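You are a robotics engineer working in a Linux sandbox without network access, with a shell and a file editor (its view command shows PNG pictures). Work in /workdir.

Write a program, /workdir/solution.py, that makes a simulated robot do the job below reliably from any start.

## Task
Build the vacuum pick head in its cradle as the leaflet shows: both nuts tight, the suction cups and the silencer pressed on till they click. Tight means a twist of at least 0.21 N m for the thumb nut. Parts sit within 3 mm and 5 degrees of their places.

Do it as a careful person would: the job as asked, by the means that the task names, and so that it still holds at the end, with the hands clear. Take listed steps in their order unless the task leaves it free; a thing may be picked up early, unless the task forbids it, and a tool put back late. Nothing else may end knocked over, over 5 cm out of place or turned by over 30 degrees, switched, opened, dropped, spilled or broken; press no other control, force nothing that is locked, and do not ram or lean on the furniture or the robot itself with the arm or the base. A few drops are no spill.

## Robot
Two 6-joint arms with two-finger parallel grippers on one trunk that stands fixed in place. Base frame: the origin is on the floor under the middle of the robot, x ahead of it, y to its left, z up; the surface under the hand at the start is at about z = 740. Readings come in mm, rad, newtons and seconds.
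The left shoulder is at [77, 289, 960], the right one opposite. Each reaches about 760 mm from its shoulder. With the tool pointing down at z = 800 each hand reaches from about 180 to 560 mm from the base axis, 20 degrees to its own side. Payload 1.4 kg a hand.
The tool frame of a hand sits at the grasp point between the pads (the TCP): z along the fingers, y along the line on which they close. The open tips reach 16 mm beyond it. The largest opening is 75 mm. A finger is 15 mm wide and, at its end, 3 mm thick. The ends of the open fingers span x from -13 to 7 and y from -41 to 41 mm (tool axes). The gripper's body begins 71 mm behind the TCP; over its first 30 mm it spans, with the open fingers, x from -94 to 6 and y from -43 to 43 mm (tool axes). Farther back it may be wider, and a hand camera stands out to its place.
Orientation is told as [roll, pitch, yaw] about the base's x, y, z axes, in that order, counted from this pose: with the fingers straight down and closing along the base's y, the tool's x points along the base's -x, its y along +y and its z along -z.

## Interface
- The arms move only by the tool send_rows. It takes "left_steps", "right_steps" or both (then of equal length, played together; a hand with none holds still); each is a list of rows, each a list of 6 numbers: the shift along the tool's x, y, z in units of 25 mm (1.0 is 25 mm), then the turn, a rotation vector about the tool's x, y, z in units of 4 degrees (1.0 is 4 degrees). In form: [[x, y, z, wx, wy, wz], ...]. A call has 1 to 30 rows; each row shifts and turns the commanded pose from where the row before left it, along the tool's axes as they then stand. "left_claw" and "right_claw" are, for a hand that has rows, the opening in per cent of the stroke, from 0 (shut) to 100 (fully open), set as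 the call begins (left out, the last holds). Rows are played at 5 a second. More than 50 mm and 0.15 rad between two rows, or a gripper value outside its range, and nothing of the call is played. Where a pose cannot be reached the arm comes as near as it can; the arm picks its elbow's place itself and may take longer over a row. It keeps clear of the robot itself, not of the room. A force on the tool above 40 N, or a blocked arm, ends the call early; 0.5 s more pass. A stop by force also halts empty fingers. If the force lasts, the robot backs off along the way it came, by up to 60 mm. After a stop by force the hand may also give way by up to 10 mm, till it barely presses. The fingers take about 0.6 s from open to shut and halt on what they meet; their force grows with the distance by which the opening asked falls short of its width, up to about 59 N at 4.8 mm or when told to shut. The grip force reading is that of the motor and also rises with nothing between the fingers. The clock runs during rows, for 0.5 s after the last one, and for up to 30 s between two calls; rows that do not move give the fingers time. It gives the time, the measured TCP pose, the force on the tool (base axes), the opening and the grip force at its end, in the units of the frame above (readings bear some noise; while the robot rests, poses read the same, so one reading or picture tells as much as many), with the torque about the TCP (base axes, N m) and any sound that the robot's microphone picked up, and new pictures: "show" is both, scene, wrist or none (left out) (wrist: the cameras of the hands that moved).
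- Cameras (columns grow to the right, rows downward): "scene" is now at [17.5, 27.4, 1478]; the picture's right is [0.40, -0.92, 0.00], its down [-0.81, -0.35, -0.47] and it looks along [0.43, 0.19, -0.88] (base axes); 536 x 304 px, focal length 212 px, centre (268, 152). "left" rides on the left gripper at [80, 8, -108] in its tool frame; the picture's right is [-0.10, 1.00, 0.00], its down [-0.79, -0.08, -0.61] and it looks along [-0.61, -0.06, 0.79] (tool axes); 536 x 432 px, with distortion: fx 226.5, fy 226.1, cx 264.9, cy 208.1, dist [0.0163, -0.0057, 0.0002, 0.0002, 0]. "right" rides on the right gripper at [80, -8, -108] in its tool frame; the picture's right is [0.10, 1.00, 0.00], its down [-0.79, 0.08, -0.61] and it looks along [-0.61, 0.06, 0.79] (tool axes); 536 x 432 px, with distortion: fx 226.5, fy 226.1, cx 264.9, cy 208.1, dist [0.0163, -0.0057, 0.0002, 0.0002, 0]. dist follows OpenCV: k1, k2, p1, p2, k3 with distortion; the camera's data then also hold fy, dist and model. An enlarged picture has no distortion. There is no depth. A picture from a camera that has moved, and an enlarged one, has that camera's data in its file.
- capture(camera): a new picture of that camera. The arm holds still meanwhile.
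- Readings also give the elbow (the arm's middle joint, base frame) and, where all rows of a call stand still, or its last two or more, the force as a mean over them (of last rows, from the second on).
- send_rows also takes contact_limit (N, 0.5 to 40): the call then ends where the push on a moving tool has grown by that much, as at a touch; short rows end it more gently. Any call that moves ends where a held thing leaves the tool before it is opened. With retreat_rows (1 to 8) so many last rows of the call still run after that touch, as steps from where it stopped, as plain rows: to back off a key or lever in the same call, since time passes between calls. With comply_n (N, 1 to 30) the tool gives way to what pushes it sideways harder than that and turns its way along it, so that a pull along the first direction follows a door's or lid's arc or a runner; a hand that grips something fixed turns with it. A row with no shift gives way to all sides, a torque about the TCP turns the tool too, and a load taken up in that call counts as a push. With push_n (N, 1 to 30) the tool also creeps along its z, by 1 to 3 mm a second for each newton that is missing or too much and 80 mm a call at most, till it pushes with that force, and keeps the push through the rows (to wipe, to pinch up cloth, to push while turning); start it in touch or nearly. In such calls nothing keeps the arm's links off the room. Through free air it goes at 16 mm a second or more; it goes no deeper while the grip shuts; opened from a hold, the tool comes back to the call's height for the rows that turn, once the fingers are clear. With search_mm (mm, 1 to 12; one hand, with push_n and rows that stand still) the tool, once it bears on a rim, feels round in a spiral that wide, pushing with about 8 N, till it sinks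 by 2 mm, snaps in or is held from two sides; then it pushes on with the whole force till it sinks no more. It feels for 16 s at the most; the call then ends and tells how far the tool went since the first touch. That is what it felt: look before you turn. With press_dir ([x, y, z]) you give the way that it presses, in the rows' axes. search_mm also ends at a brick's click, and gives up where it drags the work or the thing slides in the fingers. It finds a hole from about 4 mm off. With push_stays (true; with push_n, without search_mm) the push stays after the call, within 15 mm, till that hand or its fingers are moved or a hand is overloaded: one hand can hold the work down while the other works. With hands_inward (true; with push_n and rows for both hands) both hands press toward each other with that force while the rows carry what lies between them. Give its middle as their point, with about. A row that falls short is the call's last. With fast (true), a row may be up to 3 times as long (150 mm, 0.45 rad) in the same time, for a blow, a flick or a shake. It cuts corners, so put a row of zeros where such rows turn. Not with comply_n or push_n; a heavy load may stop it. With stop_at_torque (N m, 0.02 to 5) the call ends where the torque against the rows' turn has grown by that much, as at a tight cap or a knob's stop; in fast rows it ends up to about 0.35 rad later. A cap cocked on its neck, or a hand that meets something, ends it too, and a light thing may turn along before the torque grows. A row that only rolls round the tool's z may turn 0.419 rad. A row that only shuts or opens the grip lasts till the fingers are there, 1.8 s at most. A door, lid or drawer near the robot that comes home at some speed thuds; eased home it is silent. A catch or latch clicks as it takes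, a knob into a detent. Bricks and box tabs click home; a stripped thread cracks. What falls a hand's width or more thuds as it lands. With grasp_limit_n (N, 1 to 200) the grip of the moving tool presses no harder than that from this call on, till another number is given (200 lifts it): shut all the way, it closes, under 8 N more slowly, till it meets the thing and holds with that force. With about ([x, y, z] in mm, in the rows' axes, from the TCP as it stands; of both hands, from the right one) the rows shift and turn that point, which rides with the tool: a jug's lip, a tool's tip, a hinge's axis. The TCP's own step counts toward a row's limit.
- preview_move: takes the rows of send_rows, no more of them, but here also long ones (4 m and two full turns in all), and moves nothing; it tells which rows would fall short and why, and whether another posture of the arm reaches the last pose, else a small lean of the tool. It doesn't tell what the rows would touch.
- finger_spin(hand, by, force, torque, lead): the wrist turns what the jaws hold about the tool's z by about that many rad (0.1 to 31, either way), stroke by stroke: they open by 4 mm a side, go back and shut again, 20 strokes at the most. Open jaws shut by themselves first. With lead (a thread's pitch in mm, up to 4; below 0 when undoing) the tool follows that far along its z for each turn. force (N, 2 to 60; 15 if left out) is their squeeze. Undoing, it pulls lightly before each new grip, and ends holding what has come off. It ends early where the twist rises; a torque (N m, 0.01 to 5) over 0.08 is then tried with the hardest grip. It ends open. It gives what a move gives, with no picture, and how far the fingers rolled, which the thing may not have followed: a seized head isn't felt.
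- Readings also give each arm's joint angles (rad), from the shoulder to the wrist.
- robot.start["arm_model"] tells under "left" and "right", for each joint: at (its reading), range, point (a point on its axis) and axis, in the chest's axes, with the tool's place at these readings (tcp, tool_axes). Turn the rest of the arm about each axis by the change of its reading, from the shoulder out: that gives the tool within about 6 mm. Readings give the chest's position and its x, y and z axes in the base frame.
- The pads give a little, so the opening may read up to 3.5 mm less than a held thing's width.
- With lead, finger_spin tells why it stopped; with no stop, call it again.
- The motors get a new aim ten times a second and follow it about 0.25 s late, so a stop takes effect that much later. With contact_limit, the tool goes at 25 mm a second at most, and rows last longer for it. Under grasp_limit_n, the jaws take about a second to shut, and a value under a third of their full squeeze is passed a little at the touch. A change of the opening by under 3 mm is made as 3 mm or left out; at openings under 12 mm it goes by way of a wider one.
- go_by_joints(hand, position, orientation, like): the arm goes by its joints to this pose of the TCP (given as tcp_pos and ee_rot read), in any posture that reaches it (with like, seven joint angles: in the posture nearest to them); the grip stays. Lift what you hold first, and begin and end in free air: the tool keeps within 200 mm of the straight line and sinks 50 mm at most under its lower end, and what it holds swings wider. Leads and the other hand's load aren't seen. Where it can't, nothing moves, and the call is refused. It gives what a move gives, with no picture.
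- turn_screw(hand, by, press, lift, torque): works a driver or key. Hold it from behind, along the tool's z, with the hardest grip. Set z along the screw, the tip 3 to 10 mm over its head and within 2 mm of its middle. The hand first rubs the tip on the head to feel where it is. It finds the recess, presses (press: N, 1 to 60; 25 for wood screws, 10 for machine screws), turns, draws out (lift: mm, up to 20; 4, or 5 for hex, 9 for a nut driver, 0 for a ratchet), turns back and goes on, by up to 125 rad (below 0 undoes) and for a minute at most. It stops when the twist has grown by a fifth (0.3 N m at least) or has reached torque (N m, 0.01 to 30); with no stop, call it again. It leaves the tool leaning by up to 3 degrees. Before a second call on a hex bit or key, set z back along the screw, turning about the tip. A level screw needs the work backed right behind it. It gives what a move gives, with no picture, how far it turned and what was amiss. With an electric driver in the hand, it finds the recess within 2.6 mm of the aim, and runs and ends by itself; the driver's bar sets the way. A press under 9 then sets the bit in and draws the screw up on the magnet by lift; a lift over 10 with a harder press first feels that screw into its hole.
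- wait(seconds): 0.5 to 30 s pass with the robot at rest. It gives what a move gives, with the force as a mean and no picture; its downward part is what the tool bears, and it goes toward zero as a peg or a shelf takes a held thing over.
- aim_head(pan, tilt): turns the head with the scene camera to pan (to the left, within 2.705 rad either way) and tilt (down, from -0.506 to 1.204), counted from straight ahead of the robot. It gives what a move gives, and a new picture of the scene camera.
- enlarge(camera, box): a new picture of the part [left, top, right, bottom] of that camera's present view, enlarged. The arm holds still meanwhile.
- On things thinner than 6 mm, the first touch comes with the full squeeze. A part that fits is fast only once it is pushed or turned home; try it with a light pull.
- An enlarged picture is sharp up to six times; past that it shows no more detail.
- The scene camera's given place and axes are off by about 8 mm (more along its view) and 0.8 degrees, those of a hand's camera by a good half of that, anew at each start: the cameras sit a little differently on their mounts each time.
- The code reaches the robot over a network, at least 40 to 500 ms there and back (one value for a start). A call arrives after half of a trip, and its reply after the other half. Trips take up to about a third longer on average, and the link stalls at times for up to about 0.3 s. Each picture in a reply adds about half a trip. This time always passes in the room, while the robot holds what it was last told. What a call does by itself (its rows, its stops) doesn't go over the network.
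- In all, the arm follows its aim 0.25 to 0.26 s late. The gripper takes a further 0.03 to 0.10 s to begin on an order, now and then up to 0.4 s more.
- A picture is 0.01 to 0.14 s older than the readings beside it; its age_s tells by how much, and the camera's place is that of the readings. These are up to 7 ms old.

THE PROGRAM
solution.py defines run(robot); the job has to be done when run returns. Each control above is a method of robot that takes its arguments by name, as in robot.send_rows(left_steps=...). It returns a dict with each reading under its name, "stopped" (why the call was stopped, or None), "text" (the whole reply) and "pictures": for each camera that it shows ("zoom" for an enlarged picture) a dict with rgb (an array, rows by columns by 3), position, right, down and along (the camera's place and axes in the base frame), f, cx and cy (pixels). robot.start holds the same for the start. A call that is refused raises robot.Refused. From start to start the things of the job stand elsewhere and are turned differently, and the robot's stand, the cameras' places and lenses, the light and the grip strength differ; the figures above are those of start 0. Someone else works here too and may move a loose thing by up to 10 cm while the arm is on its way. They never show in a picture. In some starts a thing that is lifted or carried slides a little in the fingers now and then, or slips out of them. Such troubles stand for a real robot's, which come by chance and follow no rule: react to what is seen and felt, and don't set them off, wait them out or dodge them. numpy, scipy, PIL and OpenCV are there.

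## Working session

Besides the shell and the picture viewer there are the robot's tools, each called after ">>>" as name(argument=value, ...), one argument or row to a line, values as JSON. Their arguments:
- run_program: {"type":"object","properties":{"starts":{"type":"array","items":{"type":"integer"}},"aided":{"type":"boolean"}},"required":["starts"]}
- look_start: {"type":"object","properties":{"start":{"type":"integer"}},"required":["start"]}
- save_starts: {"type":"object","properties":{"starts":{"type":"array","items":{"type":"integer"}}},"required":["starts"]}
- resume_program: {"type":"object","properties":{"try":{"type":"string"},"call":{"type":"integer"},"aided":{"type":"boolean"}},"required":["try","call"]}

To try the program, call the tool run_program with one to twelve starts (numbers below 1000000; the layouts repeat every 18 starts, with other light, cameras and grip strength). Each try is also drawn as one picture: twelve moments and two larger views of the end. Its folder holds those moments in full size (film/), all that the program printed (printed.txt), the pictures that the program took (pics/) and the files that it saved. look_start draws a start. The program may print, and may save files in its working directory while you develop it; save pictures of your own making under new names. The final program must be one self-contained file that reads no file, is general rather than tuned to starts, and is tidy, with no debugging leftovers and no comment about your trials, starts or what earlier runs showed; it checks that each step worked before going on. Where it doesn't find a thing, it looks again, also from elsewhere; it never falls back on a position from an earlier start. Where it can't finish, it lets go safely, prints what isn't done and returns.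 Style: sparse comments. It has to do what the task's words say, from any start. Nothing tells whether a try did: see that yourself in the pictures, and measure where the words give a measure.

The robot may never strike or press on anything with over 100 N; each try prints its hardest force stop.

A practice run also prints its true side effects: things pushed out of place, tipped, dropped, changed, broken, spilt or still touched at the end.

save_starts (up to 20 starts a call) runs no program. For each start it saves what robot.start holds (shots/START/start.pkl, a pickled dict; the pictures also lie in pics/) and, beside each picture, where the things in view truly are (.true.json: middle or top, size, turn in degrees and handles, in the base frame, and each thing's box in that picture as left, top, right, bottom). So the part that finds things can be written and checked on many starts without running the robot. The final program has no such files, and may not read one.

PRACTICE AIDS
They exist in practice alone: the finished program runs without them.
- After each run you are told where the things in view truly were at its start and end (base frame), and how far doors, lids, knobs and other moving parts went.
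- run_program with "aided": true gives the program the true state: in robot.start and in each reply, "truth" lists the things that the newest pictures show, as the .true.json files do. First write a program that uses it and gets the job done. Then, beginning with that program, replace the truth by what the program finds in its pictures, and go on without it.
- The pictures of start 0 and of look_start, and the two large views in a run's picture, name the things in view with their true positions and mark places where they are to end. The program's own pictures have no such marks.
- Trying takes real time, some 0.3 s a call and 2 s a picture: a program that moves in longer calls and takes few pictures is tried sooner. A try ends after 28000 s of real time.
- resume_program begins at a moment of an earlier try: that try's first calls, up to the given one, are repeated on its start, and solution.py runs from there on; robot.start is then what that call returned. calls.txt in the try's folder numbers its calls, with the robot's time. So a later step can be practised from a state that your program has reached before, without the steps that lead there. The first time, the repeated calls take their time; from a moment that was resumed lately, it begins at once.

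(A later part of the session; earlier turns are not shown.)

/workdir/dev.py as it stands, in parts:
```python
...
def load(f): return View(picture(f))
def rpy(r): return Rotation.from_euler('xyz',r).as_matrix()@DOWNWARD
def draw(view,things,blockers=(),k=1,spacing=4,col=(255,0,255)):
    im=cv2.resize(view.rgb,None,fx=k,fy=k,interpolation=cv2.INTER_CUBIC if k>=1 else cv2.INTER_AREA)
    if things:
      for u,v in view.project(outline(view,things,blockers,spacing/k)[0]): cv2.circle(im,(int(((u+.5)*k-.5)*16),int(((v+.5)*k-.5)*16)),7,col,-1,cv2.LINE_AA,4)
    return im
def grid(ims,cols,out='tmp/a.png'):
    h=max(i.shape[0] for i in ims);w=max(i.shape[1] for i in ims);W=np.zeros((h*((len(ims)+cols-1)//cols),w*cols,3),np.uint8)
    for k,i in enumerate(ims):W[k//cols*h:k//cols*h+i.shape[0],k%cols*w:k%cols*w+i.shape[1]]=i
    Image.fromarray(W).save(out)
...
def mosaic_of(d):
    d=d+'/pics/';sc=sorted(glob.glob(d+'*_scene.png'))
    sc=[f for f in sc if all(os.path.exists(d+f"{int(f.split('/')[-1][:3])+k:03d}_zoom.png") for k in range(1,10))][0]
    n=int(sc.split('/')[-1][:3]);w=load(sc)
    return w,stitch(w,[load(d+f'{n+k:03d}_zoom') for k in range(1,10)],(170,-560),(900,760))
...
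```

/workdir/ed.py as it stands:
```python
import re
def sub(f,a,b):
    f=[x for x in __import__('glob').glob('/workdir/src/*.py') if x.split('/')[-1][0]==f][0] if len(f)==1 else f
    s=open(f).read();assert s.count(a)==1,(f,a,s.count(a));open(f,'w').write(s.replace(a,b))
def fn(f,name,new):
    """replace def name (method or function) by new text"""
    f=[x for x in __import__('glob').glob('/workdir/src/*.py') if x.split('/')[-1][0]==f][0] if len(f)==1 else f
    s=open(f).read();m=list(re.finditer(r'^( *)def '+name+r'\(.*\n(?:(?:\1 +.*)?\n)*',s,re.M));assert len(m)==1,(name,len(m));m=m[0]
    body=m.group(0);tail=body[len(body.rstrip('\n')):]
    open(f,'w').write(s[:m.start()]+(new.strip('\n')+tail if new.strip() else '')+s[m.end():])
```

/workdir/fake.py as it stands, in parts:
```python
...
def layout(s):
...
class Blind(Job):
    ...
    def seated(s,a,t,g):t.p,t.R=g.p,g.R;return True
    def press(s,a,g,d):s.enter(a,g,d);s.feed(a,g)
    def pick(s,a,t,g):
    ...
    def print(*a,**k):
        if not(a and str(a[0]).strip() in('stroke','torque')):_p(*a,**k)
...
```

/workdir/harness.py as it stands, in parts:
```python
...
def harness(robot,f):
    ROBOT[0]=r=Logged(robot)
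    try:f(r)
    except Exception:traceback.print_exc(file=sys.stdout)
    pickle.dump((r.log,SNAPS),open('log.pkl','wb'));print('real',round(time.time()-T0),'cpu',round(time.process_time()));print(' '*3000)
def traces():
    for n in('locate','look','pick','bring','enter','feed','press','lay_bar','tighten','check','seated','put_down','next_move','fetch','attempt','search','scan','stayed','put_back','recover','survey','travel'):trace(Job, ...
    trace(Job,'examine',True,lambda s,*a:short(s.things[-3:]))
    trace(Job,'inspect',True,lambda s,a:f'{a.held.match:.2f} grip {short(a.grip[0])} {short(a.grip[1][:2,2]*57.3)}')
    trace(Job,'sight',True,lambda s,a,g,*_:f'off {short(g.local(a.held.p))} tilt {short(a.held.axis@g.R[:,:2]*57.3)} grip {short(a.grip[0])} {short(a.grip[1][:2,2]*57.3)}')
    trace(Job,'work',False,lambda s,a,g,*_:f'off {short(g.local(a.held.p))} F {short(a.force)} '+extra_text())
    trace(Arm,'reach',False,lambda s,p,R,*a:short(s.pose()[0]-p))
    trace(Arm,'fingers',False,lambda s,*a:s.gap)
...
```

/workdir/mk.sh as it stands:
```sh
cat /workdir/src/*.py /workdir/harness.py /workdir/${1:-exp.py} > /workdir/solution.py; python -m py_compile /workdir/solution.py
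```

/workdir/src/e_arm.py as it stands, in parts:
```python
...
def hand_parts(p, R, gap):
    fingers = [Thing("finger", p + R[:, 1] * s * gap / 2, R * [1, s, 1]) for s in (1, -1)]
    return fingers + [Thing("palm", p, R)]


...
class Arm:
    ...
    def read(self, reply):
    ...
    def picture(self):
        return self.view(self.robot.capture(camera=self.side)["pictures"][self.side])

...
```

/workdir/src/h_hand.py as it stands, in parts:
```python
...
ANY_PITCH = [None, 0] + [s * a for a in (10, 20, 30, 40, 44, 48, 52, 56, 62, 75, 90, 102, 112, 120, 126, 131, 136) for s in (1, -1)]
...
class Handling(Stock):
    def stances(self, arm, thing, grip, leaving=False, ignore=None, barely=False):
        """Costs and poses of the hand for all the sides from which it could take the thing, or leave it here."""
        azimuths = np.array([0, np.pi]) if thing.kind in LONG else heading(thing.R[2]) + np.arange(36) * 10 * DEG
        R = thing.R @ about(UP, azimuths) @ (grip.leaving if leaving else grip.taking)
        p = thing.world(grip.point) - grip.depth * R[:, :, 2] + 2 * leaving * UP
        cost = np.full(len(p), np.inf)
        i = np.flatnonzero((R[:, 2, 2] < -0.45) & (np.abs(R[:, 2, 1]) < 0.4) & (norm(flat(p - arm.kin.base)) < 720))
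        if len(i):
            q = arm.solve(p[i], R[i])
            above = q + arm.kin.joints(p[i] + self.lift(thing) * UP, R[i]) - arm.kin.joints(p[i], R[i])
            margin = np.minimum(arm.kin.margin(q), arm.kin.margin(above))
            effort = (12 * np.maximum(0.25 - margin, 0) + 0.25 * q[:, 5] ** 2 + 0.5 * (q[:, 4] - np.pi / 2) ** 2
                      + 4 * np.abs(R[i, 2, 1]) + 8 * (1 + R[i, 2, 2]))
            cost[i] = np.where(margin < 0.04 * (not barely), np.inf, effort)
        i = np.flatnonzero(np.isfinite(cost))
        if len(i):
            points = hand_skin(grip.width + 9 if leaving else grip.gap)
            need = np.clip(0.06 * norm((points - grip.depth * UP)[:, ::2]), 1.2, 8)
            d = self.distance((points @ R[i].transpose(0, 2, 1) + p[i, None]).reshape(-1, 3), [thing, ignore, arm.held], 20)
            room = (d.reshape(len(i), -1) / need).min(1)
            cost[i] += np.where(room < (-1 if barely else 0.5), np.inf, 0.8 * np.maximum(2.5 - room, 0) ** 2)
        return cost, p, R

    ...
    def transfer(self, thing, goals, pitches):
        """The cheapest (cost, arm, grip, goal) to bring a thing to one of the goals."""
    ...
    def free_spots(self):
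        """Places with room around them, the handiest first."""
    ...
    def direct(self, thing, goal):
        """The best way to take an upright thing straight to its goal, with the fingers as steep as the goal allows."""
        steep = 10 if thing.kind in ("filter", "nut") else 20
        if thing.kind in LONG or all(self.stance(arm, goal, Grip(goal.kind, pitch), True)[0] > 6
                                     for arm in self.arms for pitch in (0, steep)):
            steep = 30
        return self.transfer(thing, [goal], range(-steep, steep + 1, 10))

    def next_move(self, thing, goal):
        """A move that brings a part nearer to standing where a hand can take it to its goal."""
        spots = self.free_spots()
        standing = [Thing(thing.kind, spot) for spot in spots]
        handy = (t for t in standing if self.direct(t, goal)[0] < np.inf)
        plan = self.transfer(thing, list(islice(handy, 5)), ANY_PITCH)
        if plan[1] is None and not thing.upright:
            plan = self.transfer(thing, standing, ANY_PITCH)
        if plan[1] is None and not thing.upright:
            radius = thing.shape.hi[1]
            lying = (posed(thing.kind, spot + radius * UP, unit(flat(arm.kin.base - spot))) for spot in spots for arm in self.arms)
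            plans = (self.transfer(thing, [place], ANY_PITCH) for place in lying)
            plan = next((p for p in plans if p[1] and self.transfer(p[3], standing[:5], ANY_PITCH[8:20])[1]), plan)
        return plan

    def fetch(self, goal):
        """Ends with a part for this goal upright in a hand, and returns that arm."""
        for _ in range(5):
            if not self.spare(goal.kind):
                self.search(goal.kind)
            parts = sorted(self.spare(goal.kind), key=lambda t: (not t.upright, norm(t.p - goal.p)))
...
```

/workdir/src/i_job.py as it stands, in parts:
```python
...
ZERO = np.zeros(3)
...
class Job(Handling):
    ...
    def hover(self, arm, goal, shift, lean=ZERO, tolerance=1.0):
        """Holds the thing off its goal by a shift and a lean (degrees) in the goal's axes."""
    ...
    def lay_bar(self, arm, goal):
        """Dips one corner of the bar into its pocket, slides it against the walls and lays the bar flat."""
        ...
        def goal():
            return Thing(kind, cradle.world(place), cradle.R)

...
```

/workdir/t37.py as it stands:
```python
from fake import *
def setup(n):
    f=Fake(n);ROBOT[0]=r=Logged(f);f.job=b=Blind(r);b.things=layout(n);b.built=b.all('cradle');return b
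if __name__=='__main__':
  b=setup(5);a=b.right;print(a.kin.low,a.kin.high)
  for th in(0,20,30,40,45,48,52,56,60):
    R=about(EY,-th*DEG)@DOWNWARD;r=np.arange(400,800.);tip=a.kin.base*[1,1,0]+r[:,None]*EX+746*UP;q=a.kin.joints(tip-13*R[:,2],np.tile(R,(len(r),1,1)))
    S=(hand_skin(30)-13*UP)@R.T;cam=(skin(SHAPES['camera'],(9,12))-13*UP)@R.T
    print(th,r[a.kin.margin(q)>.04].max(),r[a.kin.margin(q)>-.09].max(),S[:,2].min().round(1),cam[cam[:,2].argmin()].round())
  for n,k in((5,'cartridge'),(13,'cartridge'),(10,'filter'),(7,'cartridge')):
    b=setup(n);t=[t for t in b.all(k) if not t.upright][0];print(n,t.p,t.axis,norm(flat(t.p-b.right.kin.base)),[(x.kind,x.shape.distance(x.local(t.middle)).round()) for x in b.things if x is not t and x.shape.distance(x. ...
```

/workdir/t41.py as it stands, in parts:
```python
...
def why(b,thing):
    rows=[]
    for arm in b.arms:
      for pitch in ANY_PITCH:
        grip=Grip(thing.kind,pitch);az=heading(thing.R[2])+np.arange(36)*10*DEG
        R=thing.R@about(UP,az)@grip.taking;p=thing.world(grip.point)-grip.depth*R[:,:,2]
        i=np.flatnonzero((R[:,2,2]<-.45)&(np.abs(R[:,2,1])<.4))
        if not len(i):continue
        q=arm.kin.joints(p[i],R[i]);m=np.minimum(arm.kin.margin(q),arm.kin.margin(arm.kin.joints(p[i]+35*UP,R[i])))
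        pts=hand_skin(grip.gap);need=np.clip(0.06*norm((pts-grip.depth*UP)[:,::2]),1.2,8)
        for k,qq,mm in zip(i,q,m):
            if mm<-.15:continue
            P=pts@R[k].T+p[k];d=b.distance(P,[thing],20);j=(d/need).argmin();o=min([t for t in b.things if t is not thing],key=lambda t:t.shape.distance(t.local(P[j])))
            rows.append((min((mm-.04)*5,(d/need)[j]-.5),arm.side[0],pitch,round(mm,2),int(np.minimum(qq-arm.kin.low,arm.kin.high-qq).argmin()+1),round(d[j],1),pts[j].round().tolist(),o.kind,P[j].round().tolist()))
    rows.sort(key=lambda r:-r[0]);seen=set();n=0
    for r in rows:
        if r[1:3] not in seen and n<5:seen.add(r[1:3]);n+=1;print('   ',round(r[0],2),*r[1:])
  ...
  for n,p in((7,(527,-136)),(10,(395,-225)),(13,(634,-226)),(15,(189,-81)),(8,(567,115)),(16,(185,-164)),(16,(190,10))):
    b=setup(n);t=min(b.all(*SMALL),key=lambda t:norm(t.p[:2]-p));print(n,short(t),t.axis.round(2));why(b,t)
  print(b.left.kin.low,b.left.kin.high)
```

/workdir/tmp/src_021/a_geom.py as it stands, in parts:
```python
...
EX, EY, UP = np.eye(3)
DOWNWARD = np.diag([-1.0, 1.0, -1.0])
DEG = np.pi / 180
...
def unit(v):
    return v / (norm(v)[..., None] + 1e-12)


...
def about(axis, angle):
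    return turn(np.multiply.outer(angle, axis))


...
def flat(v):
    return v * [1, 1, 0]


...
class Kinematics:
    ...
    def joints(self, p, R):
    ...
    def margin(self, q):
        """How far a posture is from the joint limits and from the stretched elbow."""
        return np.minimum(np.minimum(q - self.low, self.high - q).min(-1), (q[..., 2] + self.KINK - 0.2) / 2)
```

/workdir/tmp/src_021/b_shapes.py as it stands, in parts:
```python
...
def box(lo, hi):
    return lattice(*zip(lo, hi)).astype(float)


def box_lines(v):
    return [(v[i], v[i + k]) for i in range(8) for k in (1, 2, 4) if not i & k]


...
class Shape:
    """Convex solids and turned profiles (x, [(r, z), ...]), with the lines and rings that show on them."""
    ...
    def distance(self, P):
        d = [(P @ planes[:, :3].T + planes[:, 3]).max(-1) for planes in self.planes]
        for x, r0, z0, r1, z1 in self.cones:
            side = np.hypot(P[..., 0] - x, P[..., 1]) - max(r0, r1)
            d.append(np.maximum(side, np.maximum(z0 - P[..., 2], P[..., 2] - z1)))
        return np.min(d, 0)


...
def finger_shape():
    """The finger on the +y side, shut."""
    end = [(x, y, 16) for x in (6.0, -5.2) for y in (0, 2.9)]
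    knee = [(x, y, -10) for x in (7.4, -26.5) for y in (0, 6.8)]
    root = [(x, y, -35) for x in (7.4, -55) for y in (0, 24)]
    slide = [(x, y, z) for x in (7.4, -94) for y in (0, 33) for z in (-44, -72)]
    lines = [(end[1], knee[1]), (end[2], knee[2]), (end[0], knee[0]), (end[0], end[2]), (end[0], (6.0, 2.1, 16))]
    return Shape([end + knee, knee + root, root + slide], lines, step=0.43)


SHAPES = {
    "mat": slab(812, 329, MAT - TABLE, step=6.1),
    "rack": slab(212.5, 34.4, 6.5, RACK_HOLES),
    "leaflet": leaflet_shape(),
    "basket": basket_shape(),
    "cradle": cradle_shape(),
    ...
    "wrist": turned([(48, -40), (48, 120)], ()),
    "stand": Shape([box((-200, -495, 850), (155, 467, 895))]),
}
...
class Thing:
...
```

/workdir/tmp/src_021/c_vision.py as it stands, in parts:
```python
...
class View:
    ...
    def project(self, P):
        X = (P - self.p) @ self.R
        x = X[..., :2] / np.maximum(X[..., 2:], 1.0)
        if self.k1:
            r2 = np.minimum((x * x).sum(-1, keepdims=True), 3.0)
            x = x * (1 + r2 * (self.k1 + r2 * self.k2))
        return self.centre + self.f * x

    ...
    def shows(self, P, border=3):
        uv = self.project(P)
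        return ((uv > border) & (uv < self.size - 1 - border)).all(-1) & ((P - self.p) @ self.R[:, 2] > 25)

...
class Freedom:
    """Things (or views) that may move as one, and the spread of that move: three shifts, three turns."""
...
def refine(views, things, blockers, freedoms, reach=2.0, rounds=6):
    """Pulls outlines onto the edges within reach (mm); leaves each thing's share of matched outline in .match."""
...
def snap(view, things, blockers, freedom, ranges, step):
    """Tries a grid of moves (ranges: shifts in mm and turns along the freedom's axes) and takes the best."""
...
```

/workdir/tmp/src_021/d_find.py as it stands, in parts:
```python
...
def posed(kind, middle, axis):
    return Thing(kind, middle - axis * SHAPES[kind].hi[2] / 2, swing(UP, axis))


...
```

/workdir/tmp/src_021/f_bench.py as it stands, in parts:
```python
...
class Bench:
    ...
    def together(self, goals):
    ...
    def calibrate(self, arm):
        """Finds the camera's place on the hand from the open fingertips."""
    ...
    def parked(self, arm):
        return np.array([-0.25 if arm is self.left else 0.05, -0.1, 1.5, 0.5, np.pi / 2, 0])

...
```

View /workdir/tmp/a.png

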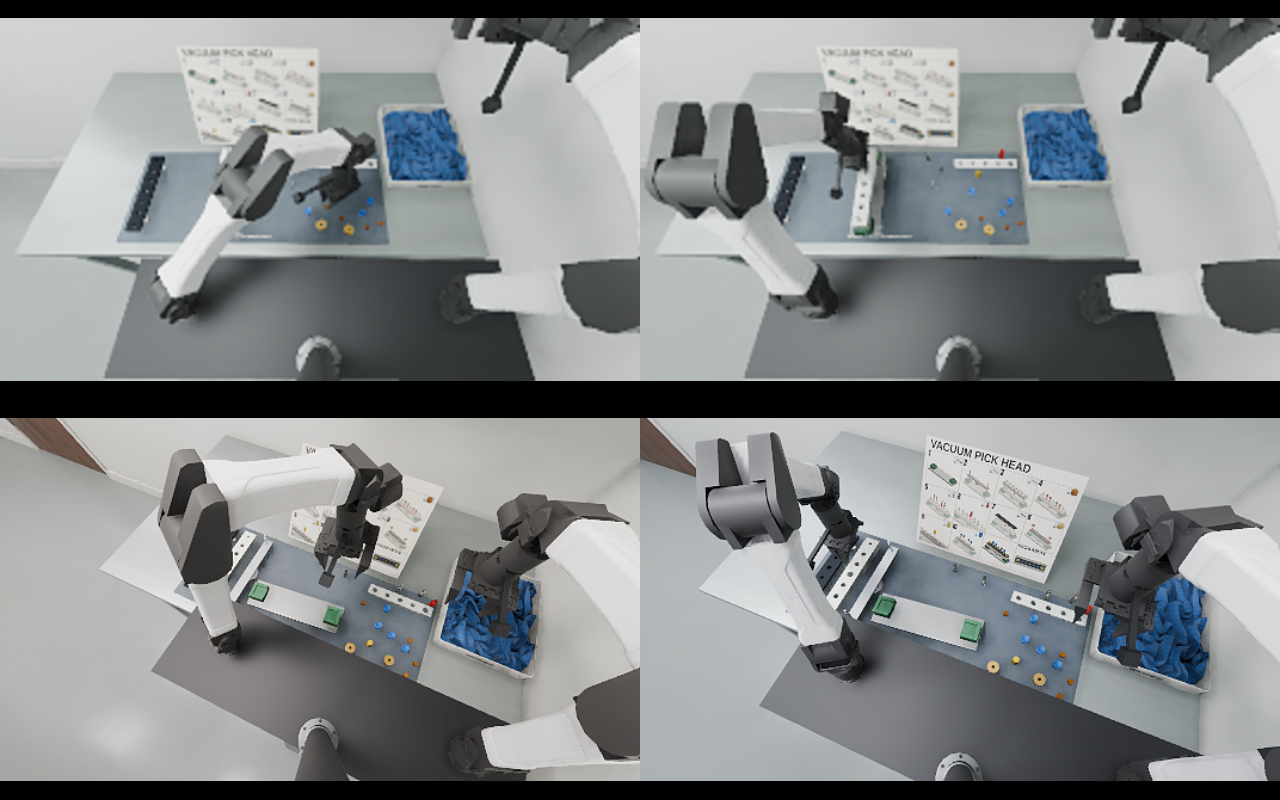

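```bash
cd /workdir && cat > exp3.py <<'EOF'
def job(robot):
    b=Job(robot);L,R=b.arms
    b.together([b.parked(a) for a in b.arms])
    for a in b.arms:b.calibrate(a)
    def J(a,p,yaw,pitch):
        q=a.kin.joints(np.array(p,float),about(UP,yaw*DEG)@about(EY,-pitch*DEG)@DOWNWARD);print(q,a.kin.margin(q));return q
    b.together([J(L,[360,200,900],0,0),J(R,[380,-20,960],90,62)]);v=R.picture();print(v.p,v.R,L.reading)
    robot.enlarge(camera='right',box=[130,0,410,226])
    b.together([J(L,[360,200,900],-90,0),J(R,[380,-20,960],90,62)]);v=R.picture();print(v.p,v.R,L.reading)
    robot.enlarge(camera='right',box=[130,0,410,226])
    b.together([b.parked(L),J(R,[300,-100,900],90,50)])
    b.together([b.parked(L),J(R,[260,-100,835],100,50)]);v=R.picture()
    b.together([b.parked(L),J(R,[260,-100,870],110,30)]);v=R.picture()
    b.together([b.parked(L),J(R,[330,-150,850],0,0)])
    for d in([150,0,50],[130,0,40],[100,0,40]):
        r=robot.preview_move(right_steps=[[0,0,d[2]/25,0,0,0]]+[[d[0]/250,0,0,0,0,0]]*10);print(r['text'][:600])
def run(robot):
    harness(robot,job)
EOF
sh mk.sh exp3.py
```

```text
(no output)
```

>>> run_program(
  starts=[0],
  aided=true,
)

```text
start 0: the program ran to its end; ended at 27 s after 18 calls; force stops 0; side effects: none; picture: runs/022_start0/film.png
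truly, at the start (base frame, mm): build cradle middle [401.0, 290.0, 764.0], turned -176.0 degrees; carrier bar middle [400.0, 405.0, 782.0], turned 0.0 degrees; vacuum manifold middle [400.0, 480.0, 758.0], turned 0.0 degrees; clamp plate middle [400.0, 555.0, 759.0], turned 0.0 degrees; bronze filter middle [297.0, -184.0, 751.0], turned -43.0 degrees; cup stem middle [534.0, 110.0, 770.0], turned -61.0 degrees; bronze filter middle [450.0, -27.0, 751.0], turned 81.0 degrees; cup stem middle [544.0, 144.0, 770.0], turned -159.0 degrees; bronze filter middle [284.0, -142.0, 751.0], turned -58.0 degrees; cup stem middle [478.0, 63.0, 770.0], turned 165.0 degrees; bronze filter middle [313.0, -65.0, 751.0], turned -93.0 degrees; cup stem middle [422.0, 83.0, 770.0], turned 42.0 degrees; venturi cartridge middle [546.0, -142.0, 769.0], turned -9.0 degrees; suction cup middle [332.0, 37.0, 758.0], turned 96.0 degrees; suction cup middle [326.0, -129.0, 758.0], turned -148.0 degrees; suction cup middle [400.0, -36.0, 758.0], turned -79.0 degrees
truly, at the end (base frame, mm): build cradle middle [401.0, 290.0, 764.0], turned -176.0 degrees; carrier bar middle [400.0, 405.0, 782.0], turned 0.0 degrees; vacuum manifold middle [400.0, 480.0, 758.0], turned 0.0 degrees; clamp plate middle [400.0, 555.0, 759.0], turned 0.0 degrees; bronze filter middle [297.0, -184.0, 751.0], turned -43.0 degrees; cup stem middle [534.0, 110.0, 770.0], turned -61.0 degrees; cup stem middle [544.0, 144.0, 770.0], turned -159.0 degrees; bronze filter middle [284.0, -142.0, 751.0], turned -58.0 degrees; cup stem middle [478.0, 63.0, 770.0], turned 165.0 degrees; bronze filter middle [313.0, -65.0, 751.0], turned -93.0 degrees; cup stem middle [422.0, 83.0, 770.0], turned 42.0 degrees; venturi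 cartridge middle [546.0, -142.0, 769.0], turned -9.0 degrees; suction cup middle [332.0, 37.0, 758.0], turned 96.0 degrees; suction cup middle [326.0, -129.0, 758.0], turned -148.0 degrees; suction cup middle [400.0, -36.0, 758.0], turned -79.0 degrees; suction cup middle [366.0, -157.0, 758.0], turned -79.0 degrees
```

```bash
cd /workdir && grep -v "^ *$" runs/022_start0/printed.txt | tail -12 | cut -c1-500; ls runs/022_start0/pics/*.png; python - <<'EOF'
from dev import *
F=sorted(glob.glob('runs/022_start0/pics/*.png'))
F=[f for f in F if 'right' in f and '000' not in f]
grid([load(f).rgb for f in F],2)
EOF
```

```text
 [-0.03 -0.17  0.99]
 [-0.1   0.98  0.16]] (array([360.2, 199.8, 898. ]), array([[-0.01,  1.  , -0.01],
       [ 1.  ,  0.01,  0.  ],
       [ 0.  , -0.01, -1.  ]]))
[ 0.4  -0.06  2.34  0.42  0.79 -0.99] 0.7103774475503597
[ 0.44  0.07  2.52  0.25  0.74 -1.17] 0.5346709453806602
[ 0.63  0.04  2.24  0.7   1.07 -1.25] 0.8111102057190767
[0.45 0.4  1.88 0.87 1.57 0.45] 0.6698038696573314
every row is in reach
every row is in reach
every row is in reach
real 40 cpu 1
runs/022_start0/pics/000_left.png
runs/022_start0/pics/000_right.png
runs/022_start0/pics/000_scene.png
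runs/022_start0/pics/002_zoom.png
runs/022_start0/pics/003_zoom.png
runs/022_start0/pics/006_right.png
runs/022_start0/pics/007_zoom.png
runs/022_start0/pics/009_right.png
runs/022_start0/pics/010_zoom.png
runs/022_start0/pics/014_right.png
runs/022_start0/pics/016_right.png
```

View /workdir/tmp/a.png

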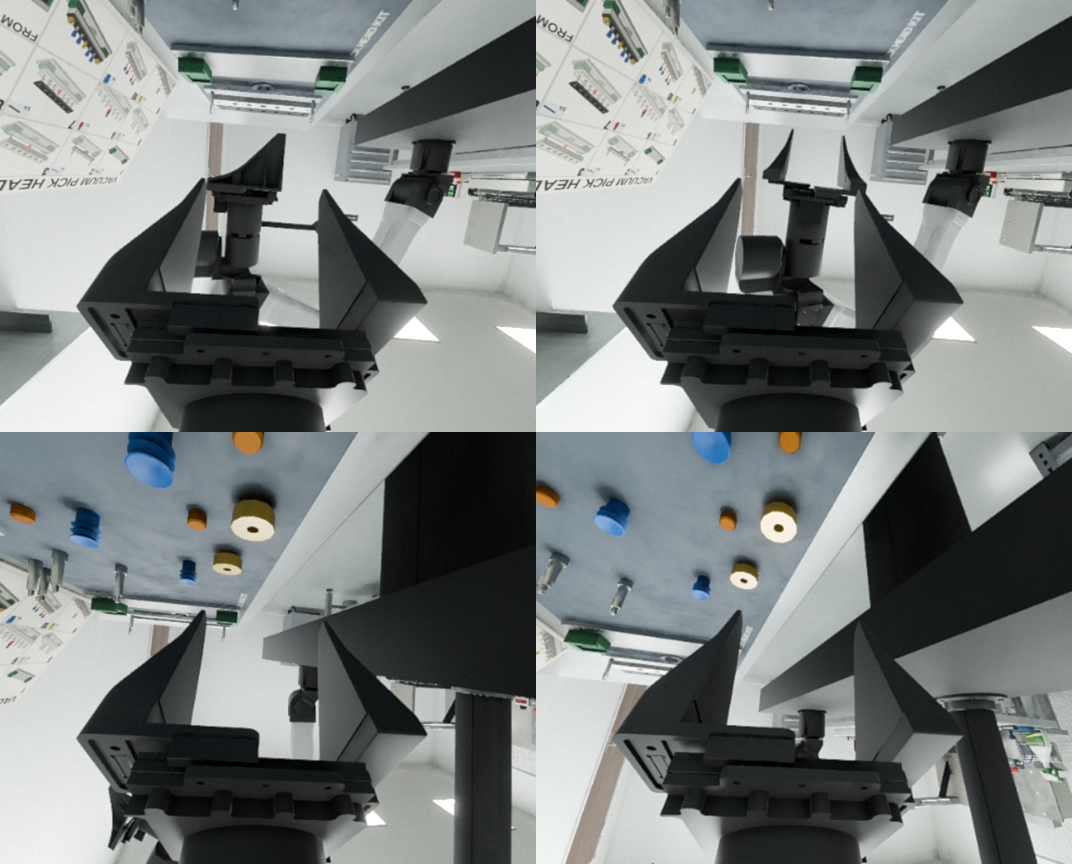

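```bash
cd /workdir && python - <<'EOF'
from dev import *
L=pickle.load(open('runs/022_start0/log.pkl','rb'))[0]
ims=[]
for n,ax in((7,0),(10,1)):
    v=load(f'runs/022_start0/pics/{n:03d}_zoom.png');r=[l[2] for l in L[1:n] if 'left_tcp_pos' in l[2]][-1];p,R=np.array(r['left_tcp_pos']),rpy(r['left_ee_rot'])
    a,z=np.meshgrid(np.arange(-130,130,.5),np.arange(-230,40,.5));P=np.zeros(a.shape+(3,));P[...,ax]=a;P[...,2]=z
    P[...,1-ax]=-45 if ax==0 else 0
    im=cv2.remap(v.rgb,v.project(P@R.T+p).astype(np.float32),None,cv2.INTER_CUBIC);im=(255*(im/255.)**.55).astype(np.uint8)
    for k in range(-120,130,20):im[::4,(k+130)*2]=(255,0,0) if k else (0,200,0)
    for k in range(-220,40,20):im[(k+230)*2,::4]=(255,0,0) if k else (0,200,0)
    ims.append(im)
for n in(14,16):
    v=load(f'runs/022_start0/pics/{n:03d}_right.png');im=(255*(v.rgb/255.)**.55).astype(np.uint8)
    for a,b in box_lines(SHAPES['stand'].solids[0]):
        P=np.linspace(a,b,300)
        for u in v.project(P[v.shows(P)]):cv2.circle(im,tuple(int(x) for x in u),0,(255,0,0),-1)
    ims.append(im)
grid(ims,2)
EOF
```

```text
(no output)
```

View /workdir/tmp/a.png

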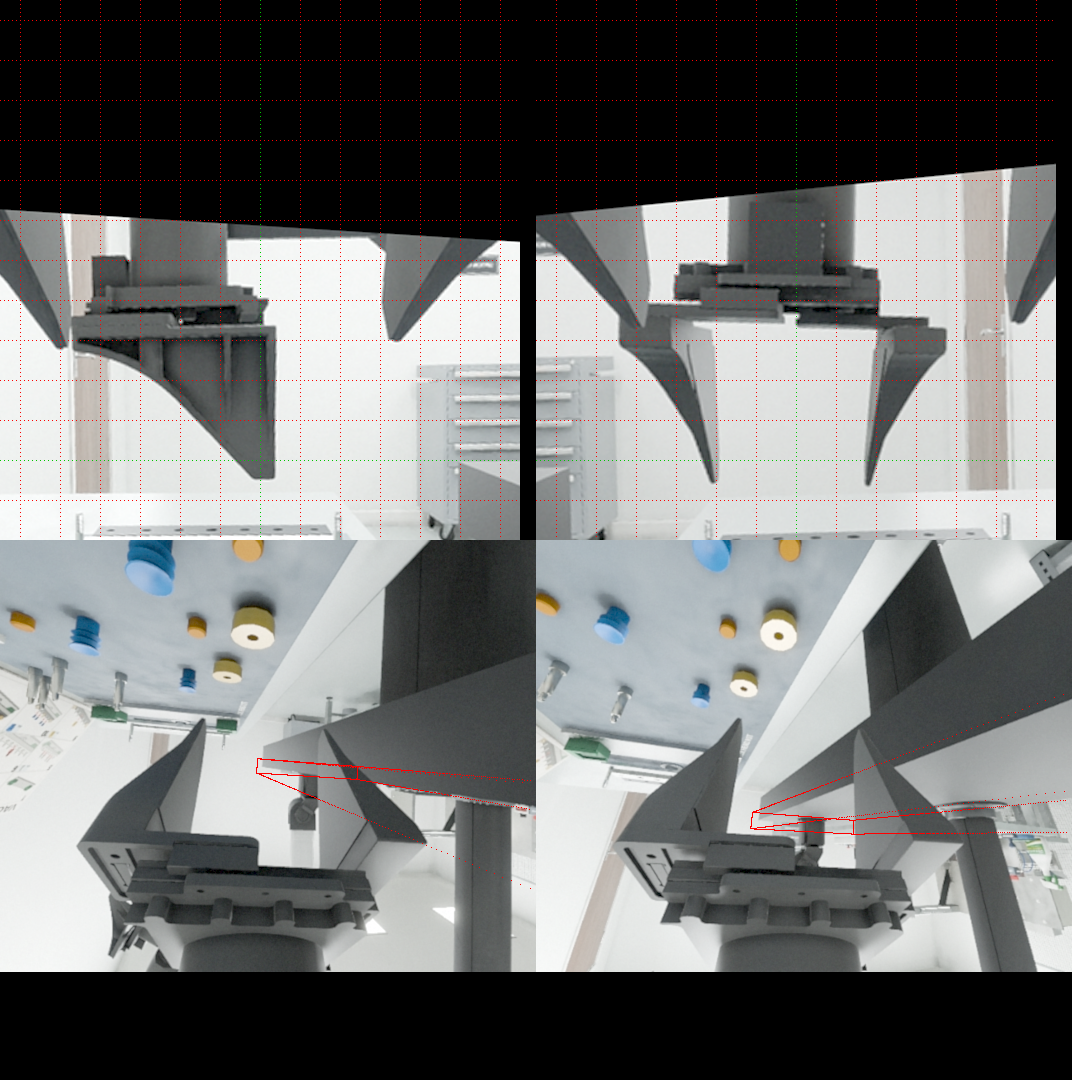

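```bash
cd /workdir && cat > t42.py <<'EOF'
from t37 import *
B=layout(0);off=flat([b for b in B if b.kind=='cradle'][0].p-[401,290,0]);B=[Thing(b.kind,b.p-off,b.R) for b in B if b.kind!='stand']
L=pickle.load(open('runs/022_start0/log.pkl','rb'))[0]
V=[];H=[]
for n in(6,14,16):
    v=load(f'runs/022_start0/pics/{n:03d}_right.png');r=[l[2] for l in L[1:n] if 'left_tcp_pos' in l[2]][-1];p,R=np.array(r['right_tcp_pos']),rpy(r['right_ee_rot'])
    hand=hand_parts(p,R,75);f=Freedom([v]+hand,p,[15]*3+[.1]*3);M=[b for b in B if b.kind not in('leaflet','basket')]
    snap(v,M,hand,f,[0,0,0,.15,.15,.15],2.5);snap(v,M,hand,f,[14,14,10,0,0,.04],1.5);print(refine([v],M,hand,[f],4,8),v.p);V.append(v);H.append(hand)
pts={0:[(355,141),(357,117),(535,10),(535,82)],1:[(264,205),(265,230),(535,113),(535,262)],2:[(760-536,690-432),(760-536,708-432),(535,462-432),(535,608-432)]}
from scipy.optimize import least_squares
def res(x):
    X,zt,zb,Y=x;r=[]
    for k,v in enumerate(V):
        a,b,c,d=pts[k]
        if k==0:a,b=b,a
        r+=list(v.project(np.array([X,Y,zb]))-a)+list(v.project(np.array([X,Y,zt]))-b)
        for uv,z in((c,zb),(d,zt)):
            ray=unit(v.ray(uv));n=unit(np.cross(ray,EY));r.append((np.array([X,0,z])-v.p)@n)
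    return r
s=least_squares(res,[150,850,800,467]);print(s.x,np.round(s.fun,1))
ims=[]
for v,h in zip(V,H):
    im=draw(v,B,h);X,zt,zb,Y=s.x
    for a,b in box_lines(box((-200,-495,zb),(X,Y,zt))):
        P=np.linspace(a,b,300)
        for u in v.project(P[v.shows(P)]):cv2.circle(im,tuple(int(x) for x in u),0,(255,0,0),-1)
    ims.append(im)
v=load('runs/022_start0/pics/000_scene.png');im=draw(v,B)
for a,b in box_lines(box((-200,-495,zb),(X,Y,zt))):
    P=np.linspace(a,b,300)
    for u in v.project(P[v.shows(P)]):cv2.circle(im,tuple(int(x) for x in u),0,(255,0,0),-1)
grid(ims+[im],2);print(off)
EOF
python t42.py
```

```text
0.7058823529411765 [ 377.536 -160.373  945.234]
0.6244131455399061 [ 287.811 -237.043  849.875]
0.3766025641025641 [ 300.713 -217.498  934.403]
[148.482 856.398 787.413 449.371] [ 3.9  0.7  2.   4.5 -4.9 -8.1  2.6 -0.6 -0.1 -3.4  1.   0.8  0.6  4.4 -1.9 10.9  5.9 12.4]
[-3.637  3.658  0.   ]
```

View /workdir/tmp/a.png

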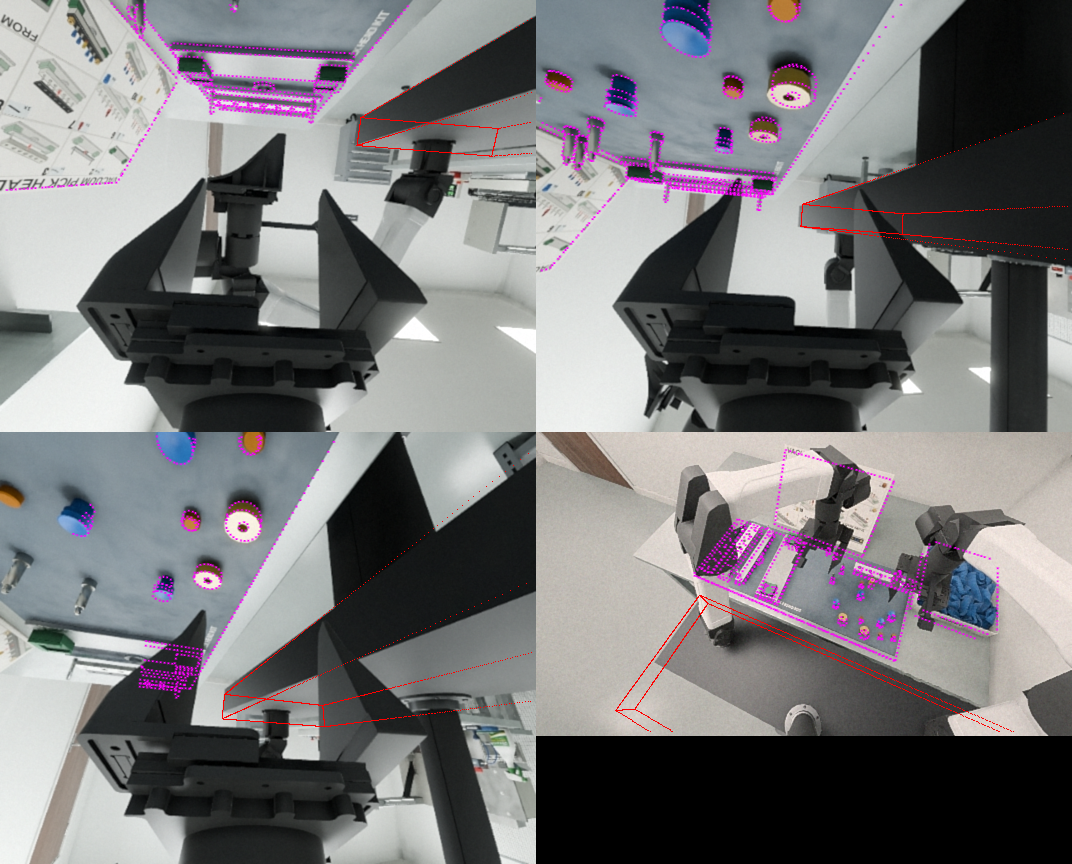

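```bash
cd /workdir && python - <<'EOF'
s=open('t42.py').read().replace('for n in(6,14,16)','for n in(6,14)').replace("    return r\n","    return r+[(X-17.5-(155-17.5)*(1478-zt)/(1478-895))*W]\nfor W in(0,1):print(least_squares(res,[150,850,800,467]).x)\n")
exec(s)
EOF
python - <<'EOF'
import pickle
S=pickle.load(open('/workdir/shots/0/start.pkl','rb'));m=S['arm_model']['left'];print(m['point'][:3])
EOF
```

```text
0.7058823529411765 [ 377.536 -160.373  945.234]
0.6244131455399061 [ 287.811 -237.043  849.875]
[166.263 855.957 795.283 413.816]
[164.633 855.625 794.369 418.412]
[164.633 855.625 794.369 418.412] [ 2.1  0.1  0.4  2.2 -1.2 -1.1 -0.8  0.4 -3.4 -3.9  1.1  0.7  0.3]
[-3.637  3.658  0.   ]
[[60.0, 300.0, -40.9], [77.0, 289.4, 0.0], [77.0, 289.4, 0.0]]
```

```bash
cd /workdir && cat > e4.py <<'EOF'
from ed import *
sub('b','"stand": Shape([box((-200, -495, 850), (155, 467, 895))]),','"stand": Shape([box((-200, -525, 790), (165, 500, 857))] + [box((10, y - 50, 857), (110, y + 50, 950)) for y in (-300, 300)]),')
sub('b','for z in (-44, -72)]','for z in (-47, -72)]')
sub('h','''            d = self.distance((points @ R[i].transpose(0, 2, 1) + p[i, None]).reshape(-1, 3), [thing, ignore, arm.held], 20)
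''','''            P = points @ R[i].transpose(0, 2, 1) + p[i, None]
            P[:, points[:, 2] > 6, 2] += 3.5 * (not thing.upright)   # beside a lying part the fingertips may rest on the mat
            d = self.distance(P.reshape(-1, 3), [thing, ignore, arm.held], 20)
''')
fn('h','next_move','''
    def next_move(self, thing, goal):
        """A move that brings a part nearer to standing where a hand can take it to its goal."""
        spots = self.free_spots()
        standing = [Thing(thing.kind, spot) for spot in spots]
        handy = list(islice((t for t in standing if self.direct(t, goal)[0] < np.inf), 5))
        if thing.kind == "filter" and not thing.upright:
            either = min(thing, posed("filter", thing.middle, -thing.axis), key=lambda t: self.transfer(t, handy, ANY_PITCH)[0])
            thing.p, thing.R = either.p, either.R
        plan = self.transfer(thing, handy, ANY_PITCH)
        if plan[1] or thing.upright:
            return plan
        plan = self.transfer(thing, standing, ANY_PITCH)
        if plan[1]:
            return plan
        lying = (posed(thing.kind, spot + thing.shape.hi[1] * UP, about(UP, a) @ unit(flat(arm.kin.base - spot)))
                 for a in (0, 0.6, -0.6, 1.1, -1.1) for spot in spots for arm in self.arms)
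        plans = (self.transfer(thing, [place], ANY_PITCH) for place in lying)
        return next((p for p in plans if p[1] and self.transfer(p[3], standing[:5], ANY_PITCH[8:20])[1]), plan)
''')
sub('fake.py',"def press(s,a,g,d)","def lay_bar(s,a,g):s.hover(a,g,ZERO)\n    def press(s,a,g,d)")
EOF
python e4.py; export OMP_NUM_THREADS=1; (timeout 550 python fake.py 7 10 13 > tmp/f1.txt 2>&1 &  timeout 550 python fake.py 8 15 16 > tmp/f2.txt 2>&1; wait); cat tmp/f1.txt tmp/f2.txt | grep -v "stroke\|torque"
```

```text
7  | bar L0(0) | man L0(0) | fil L10(0) L0(0) L0(0) L0(0) | ste L0(0) L0(0) L20(1) L75(3) >[405,-16]ly(1) R-48(5) >[266,16](4) L0(0) | car !!the cartridge cannot be taken from where it is cartridge[527.0,-136.5,749.0]/90.0 | pla L0(0) | nut L0(0) sw6 L0(0) sw13 | sil L-10(4) | cup L0(0) L0(0) L10(0) L-10(1) sim 883 cpu 30
10  | bar L0(0) | man L0(0) | fil R-10(0) L-10(2) L-10(2) !!the filter cannot be taken from where it is filter[395.1,-224.9,747.0]/90.0 | ste L10(0) R-20(2) L20(1) L102(2) >[275,267]ly(1) R-48(3) >[338,-44](3) L0(0) | car R10(0) >[434,16](0) L10(0) | pla L0(0) | nut R0(0) sw13 L0(0) sw13 | sil L0(0) | cup L20(0) R-20(1) L-20(4) L20(3) sim 1008 cpu 54
13  | bar L0(0) | man L20(1) | fil L10(0) R0(0) >[338,28](0) L0(0) R0(0) >[338,28](0) L0(0) R20(0) >[338,28](0) L0(0) | ste L-20(4) R40(2) >[338,28](2) L0(0) R20(0) >[338,28](0) L0(0) R20(0) >[338,28](0) L0(0) | car R120(2) >[355,12]ly(2) L-44(2) >[254,160](2) L0(0) | pla L0(0) | nut L-10(1) sw11 R0(0) >[338,28](0) L0(0) sw13 | sil R0(0) >[338,28](0) L0(0) | cup L20(1) L-20(3) L10(0) R0(0) >[338,-20](0) L0(0) sim 1284 cpu 34
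8  | bar L0(0) | man L0(0) | fil L0(0) R-10(0) L-10(2) R0(0) >[266,76](0) L0(0) | ste L20(0) R20(0) R0(0) >[266,76](0) L0(0) !!the stem cannot be taken from where it is stem[567.4,115.6,745.0]/58.0 | car R-20(1) | pla L0(0) | nut L0(0) sw13 L-10(1) sw13 | sil L0(0) | cup R20(0) L20(0) R0(0) >[278,-44](0) L0(0) R0(0) >[266,28](0) L0(0) sim 1012 cpu 30
15  | bar L0(0) | man L0(0) | fil L-10(0) R-10(0) R0(0) R-10(0) | ste L0(0) L20(0) R90(2) >[339,-137]ly(4) L-48(4) >[434,4](5) R10(0) R-90(0) >[339,-137]ly(1) L-48(4) >[434,4](5) R10(0) | car R0(0) | pla L0(0) | nut L-10(2) sw13 new L10(0) sw13 | sil L-10(0) | cup L-10(1) R20(0) R0(0) R0(0) sim 1041 cpu 23
16  | bar L0(0) | man L0(0) | fil L0(0) L10(1) L-10(1) R-10(0) | ste L0(0) L0(0) R20(0) R10(0) | car R20(0) | pla L0(0) | nut L-10(0) sw13 R-10(0) sw13 | sil L-10(0) | cup L0(0) L0(0) L0(0) L10(0) sim 892 cpu 10
```

```bash
cd /workdir && sed -i 's/P=pts@R\[k\].T+p\[k\];/P=pts@R[k].T+p[k];P[pts[:,2]>6,2]+=3.5;/; s/for n,p in(.*/for n,p in((7,(527,-136)),(10,(395,-225)),(8,(567,115))):/; s/;why(b,t)/;why(b,t);print(b.all("mat")[0].local(t.middle),[s[:2].tolist() for s in b.free_spots()],[(x.kind,x.shape.distance(x.local(t.middle)).round()) for x in b.things if x is not t and x.shape.distance(x.local(t.middle))<70])/' t41.py && python t41.py; python - <<'EOF'
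from dev import *
ims=[]
for n,p in((7,(550,-136)),(10,(395,-220)),(8,(585,115))):
    d=[x for x in sorted(glob.glob('runs/009*')+glob.glob('runs/010*')) if int(x.split('start')[1])%18==n][0];w,v=mosaic_of(d);u=v.project(np.array([*p,750.])).astype(int)
    ims.append(cv2.resize(v.rgb[u[1]-100:u[1]+100,u[0]-100:u[0]+100],None,fx=2,fy=2,interpolation=cv2.INTER_CUBIC))
grid(ims,3)
EOF
```

```text
7 cartridge[527.0,-136.5,749.0]/90.0 [1.   0.01 0.  ]
    -0.48 r 102 -0.02 4 0.0 [7.0, -35.0, -28.0] basket [523.0, -157.0, 796.0]
    -0.7 l 90 -0.1 3 0.4 [-47.0, -35.0, -28.0] basket [605.0, -155.0, 797.0]
    -0.7 l 102 -0.1 3 0.0 [7.0, -35.0, -28.0] basket [523.0, -157.0, 796.0]
    -0.7 r 90 -0.1 4 0.4 [-47.0, -35.0, -28.0] basket [605.0, -155.0, 797.0]
    -0.82 l 112 -0.1 3 -0.8 [7.0, -35.0, -28.0] basket [516.0, -158.0, 793.0]
[396.326 188.44    9.   ] [[314.0, 124.0], [290.0, -224.0], [230.0, 16.0], [230.0, 148.0], [278.0, 64.0], [386.0, 4.0], [242.0, -260.0], [374.0, 136.0], [326.0, -8.0], [386.0, -80.0], [230.0, -200.0], [290.0, -104.0], [434.0, 136.0], [422.0, 64.0]] [('rack', np.float64(57.0)), ('mat', np.float64(24.0)), ('basket', np.float64(20.0))]
10 filter[395.1,-224.9,747.0]/90.0 [0.08 1.   0.  ]
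    -0.26 l -48 0.2 2 1.9 [103.0, -17.0, -102.0] nut [391.0, -65.0, 764.0]
    -0.43 l -52 0.1 3 0.2 [-39.0, 28.0, -21.0] basket [423.0, -232.0, 798.0]
    -0.7 l -56 -0.1 3 -0.6 [-39.0, 28.0, -21.0] basket [423.0, -235.0, 797.0]
    -0.7 r -56 -0.07 6 -0.6 [-39.0, 28.0, -21.0] basket [423.0, -235.0, 797.0]
    -0.75 r -48 -0.1 6 -0.3 [6.0, 14.0, 11.0] mat [409.0, -215.0, 746.0]
[410.784  -7.562   7.   ] [[266.0, 244.0], [434.0, 16.0], [278.0, -32.0], [482.0, 100.0], [338.0, -44.0], [278.0, 28.0], [374.0, 4.0], [350.0, -104.0], [302.0, 292.0], [230.0, -260.0], [278.0, 184.0], [458.0, -44.0], [422.0, 76.0], [374.0, -164.0]] [('mat', np.float64(5.0)), ('basket', np.float64(26.0)), ('cup', np.float64(66.0)), ('cup', np.float64(59.0))]
8 stem[567.4,115.6,745.0]/58.0 [ 0.85 -0.03  0.53]
    1.8 l 90 0.42 2 15.3 [-94.0, 47.0, -47.0] leaflet [649.0, 169.0, 853.0]
    0.6 l 102 0.58 2 8.8 [96.0, 26.0, -93.0] cradle [442.0, 146.0, 765.0]
    -0.08 r 102 0.02 3 3.9 [96.0, -26.0, -93.0] cradle [443.0, 80.0, 760.0]
    -0.7 r -75 -0.1 6 15.7 [96.0, -26.0, -93.0] leaflet [664.0, 163.0, 879.0]
    -0.7 r 90 -0.1 3 6.0 [-96.0, 52.0, -50.0] leaflet [656.0, 182.0, 846.0]
[ 19.857 195.035  18.   ] [[266.0, 76.0], [266.0, 136.0], [266.0, 196.0], [314.0, 40.0], [266.0, -92.0], [266.0, 4.0], [326.0, 100.0], [266.0, 256.0], [326.0, -20.0], [386.0, -56.0], [326.0, 160.0], [374.0, -188.0], [266.0, -152.0], [494.0, 16.0]] [('mat', np.float64(31.0)), ('leaflet', np.float64(19.0))]
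[-2.583 -1.536  0.035 -1.536  0.035 -2.059] [3.019 2.059 3.054 1.536 3.107 2.059]
```

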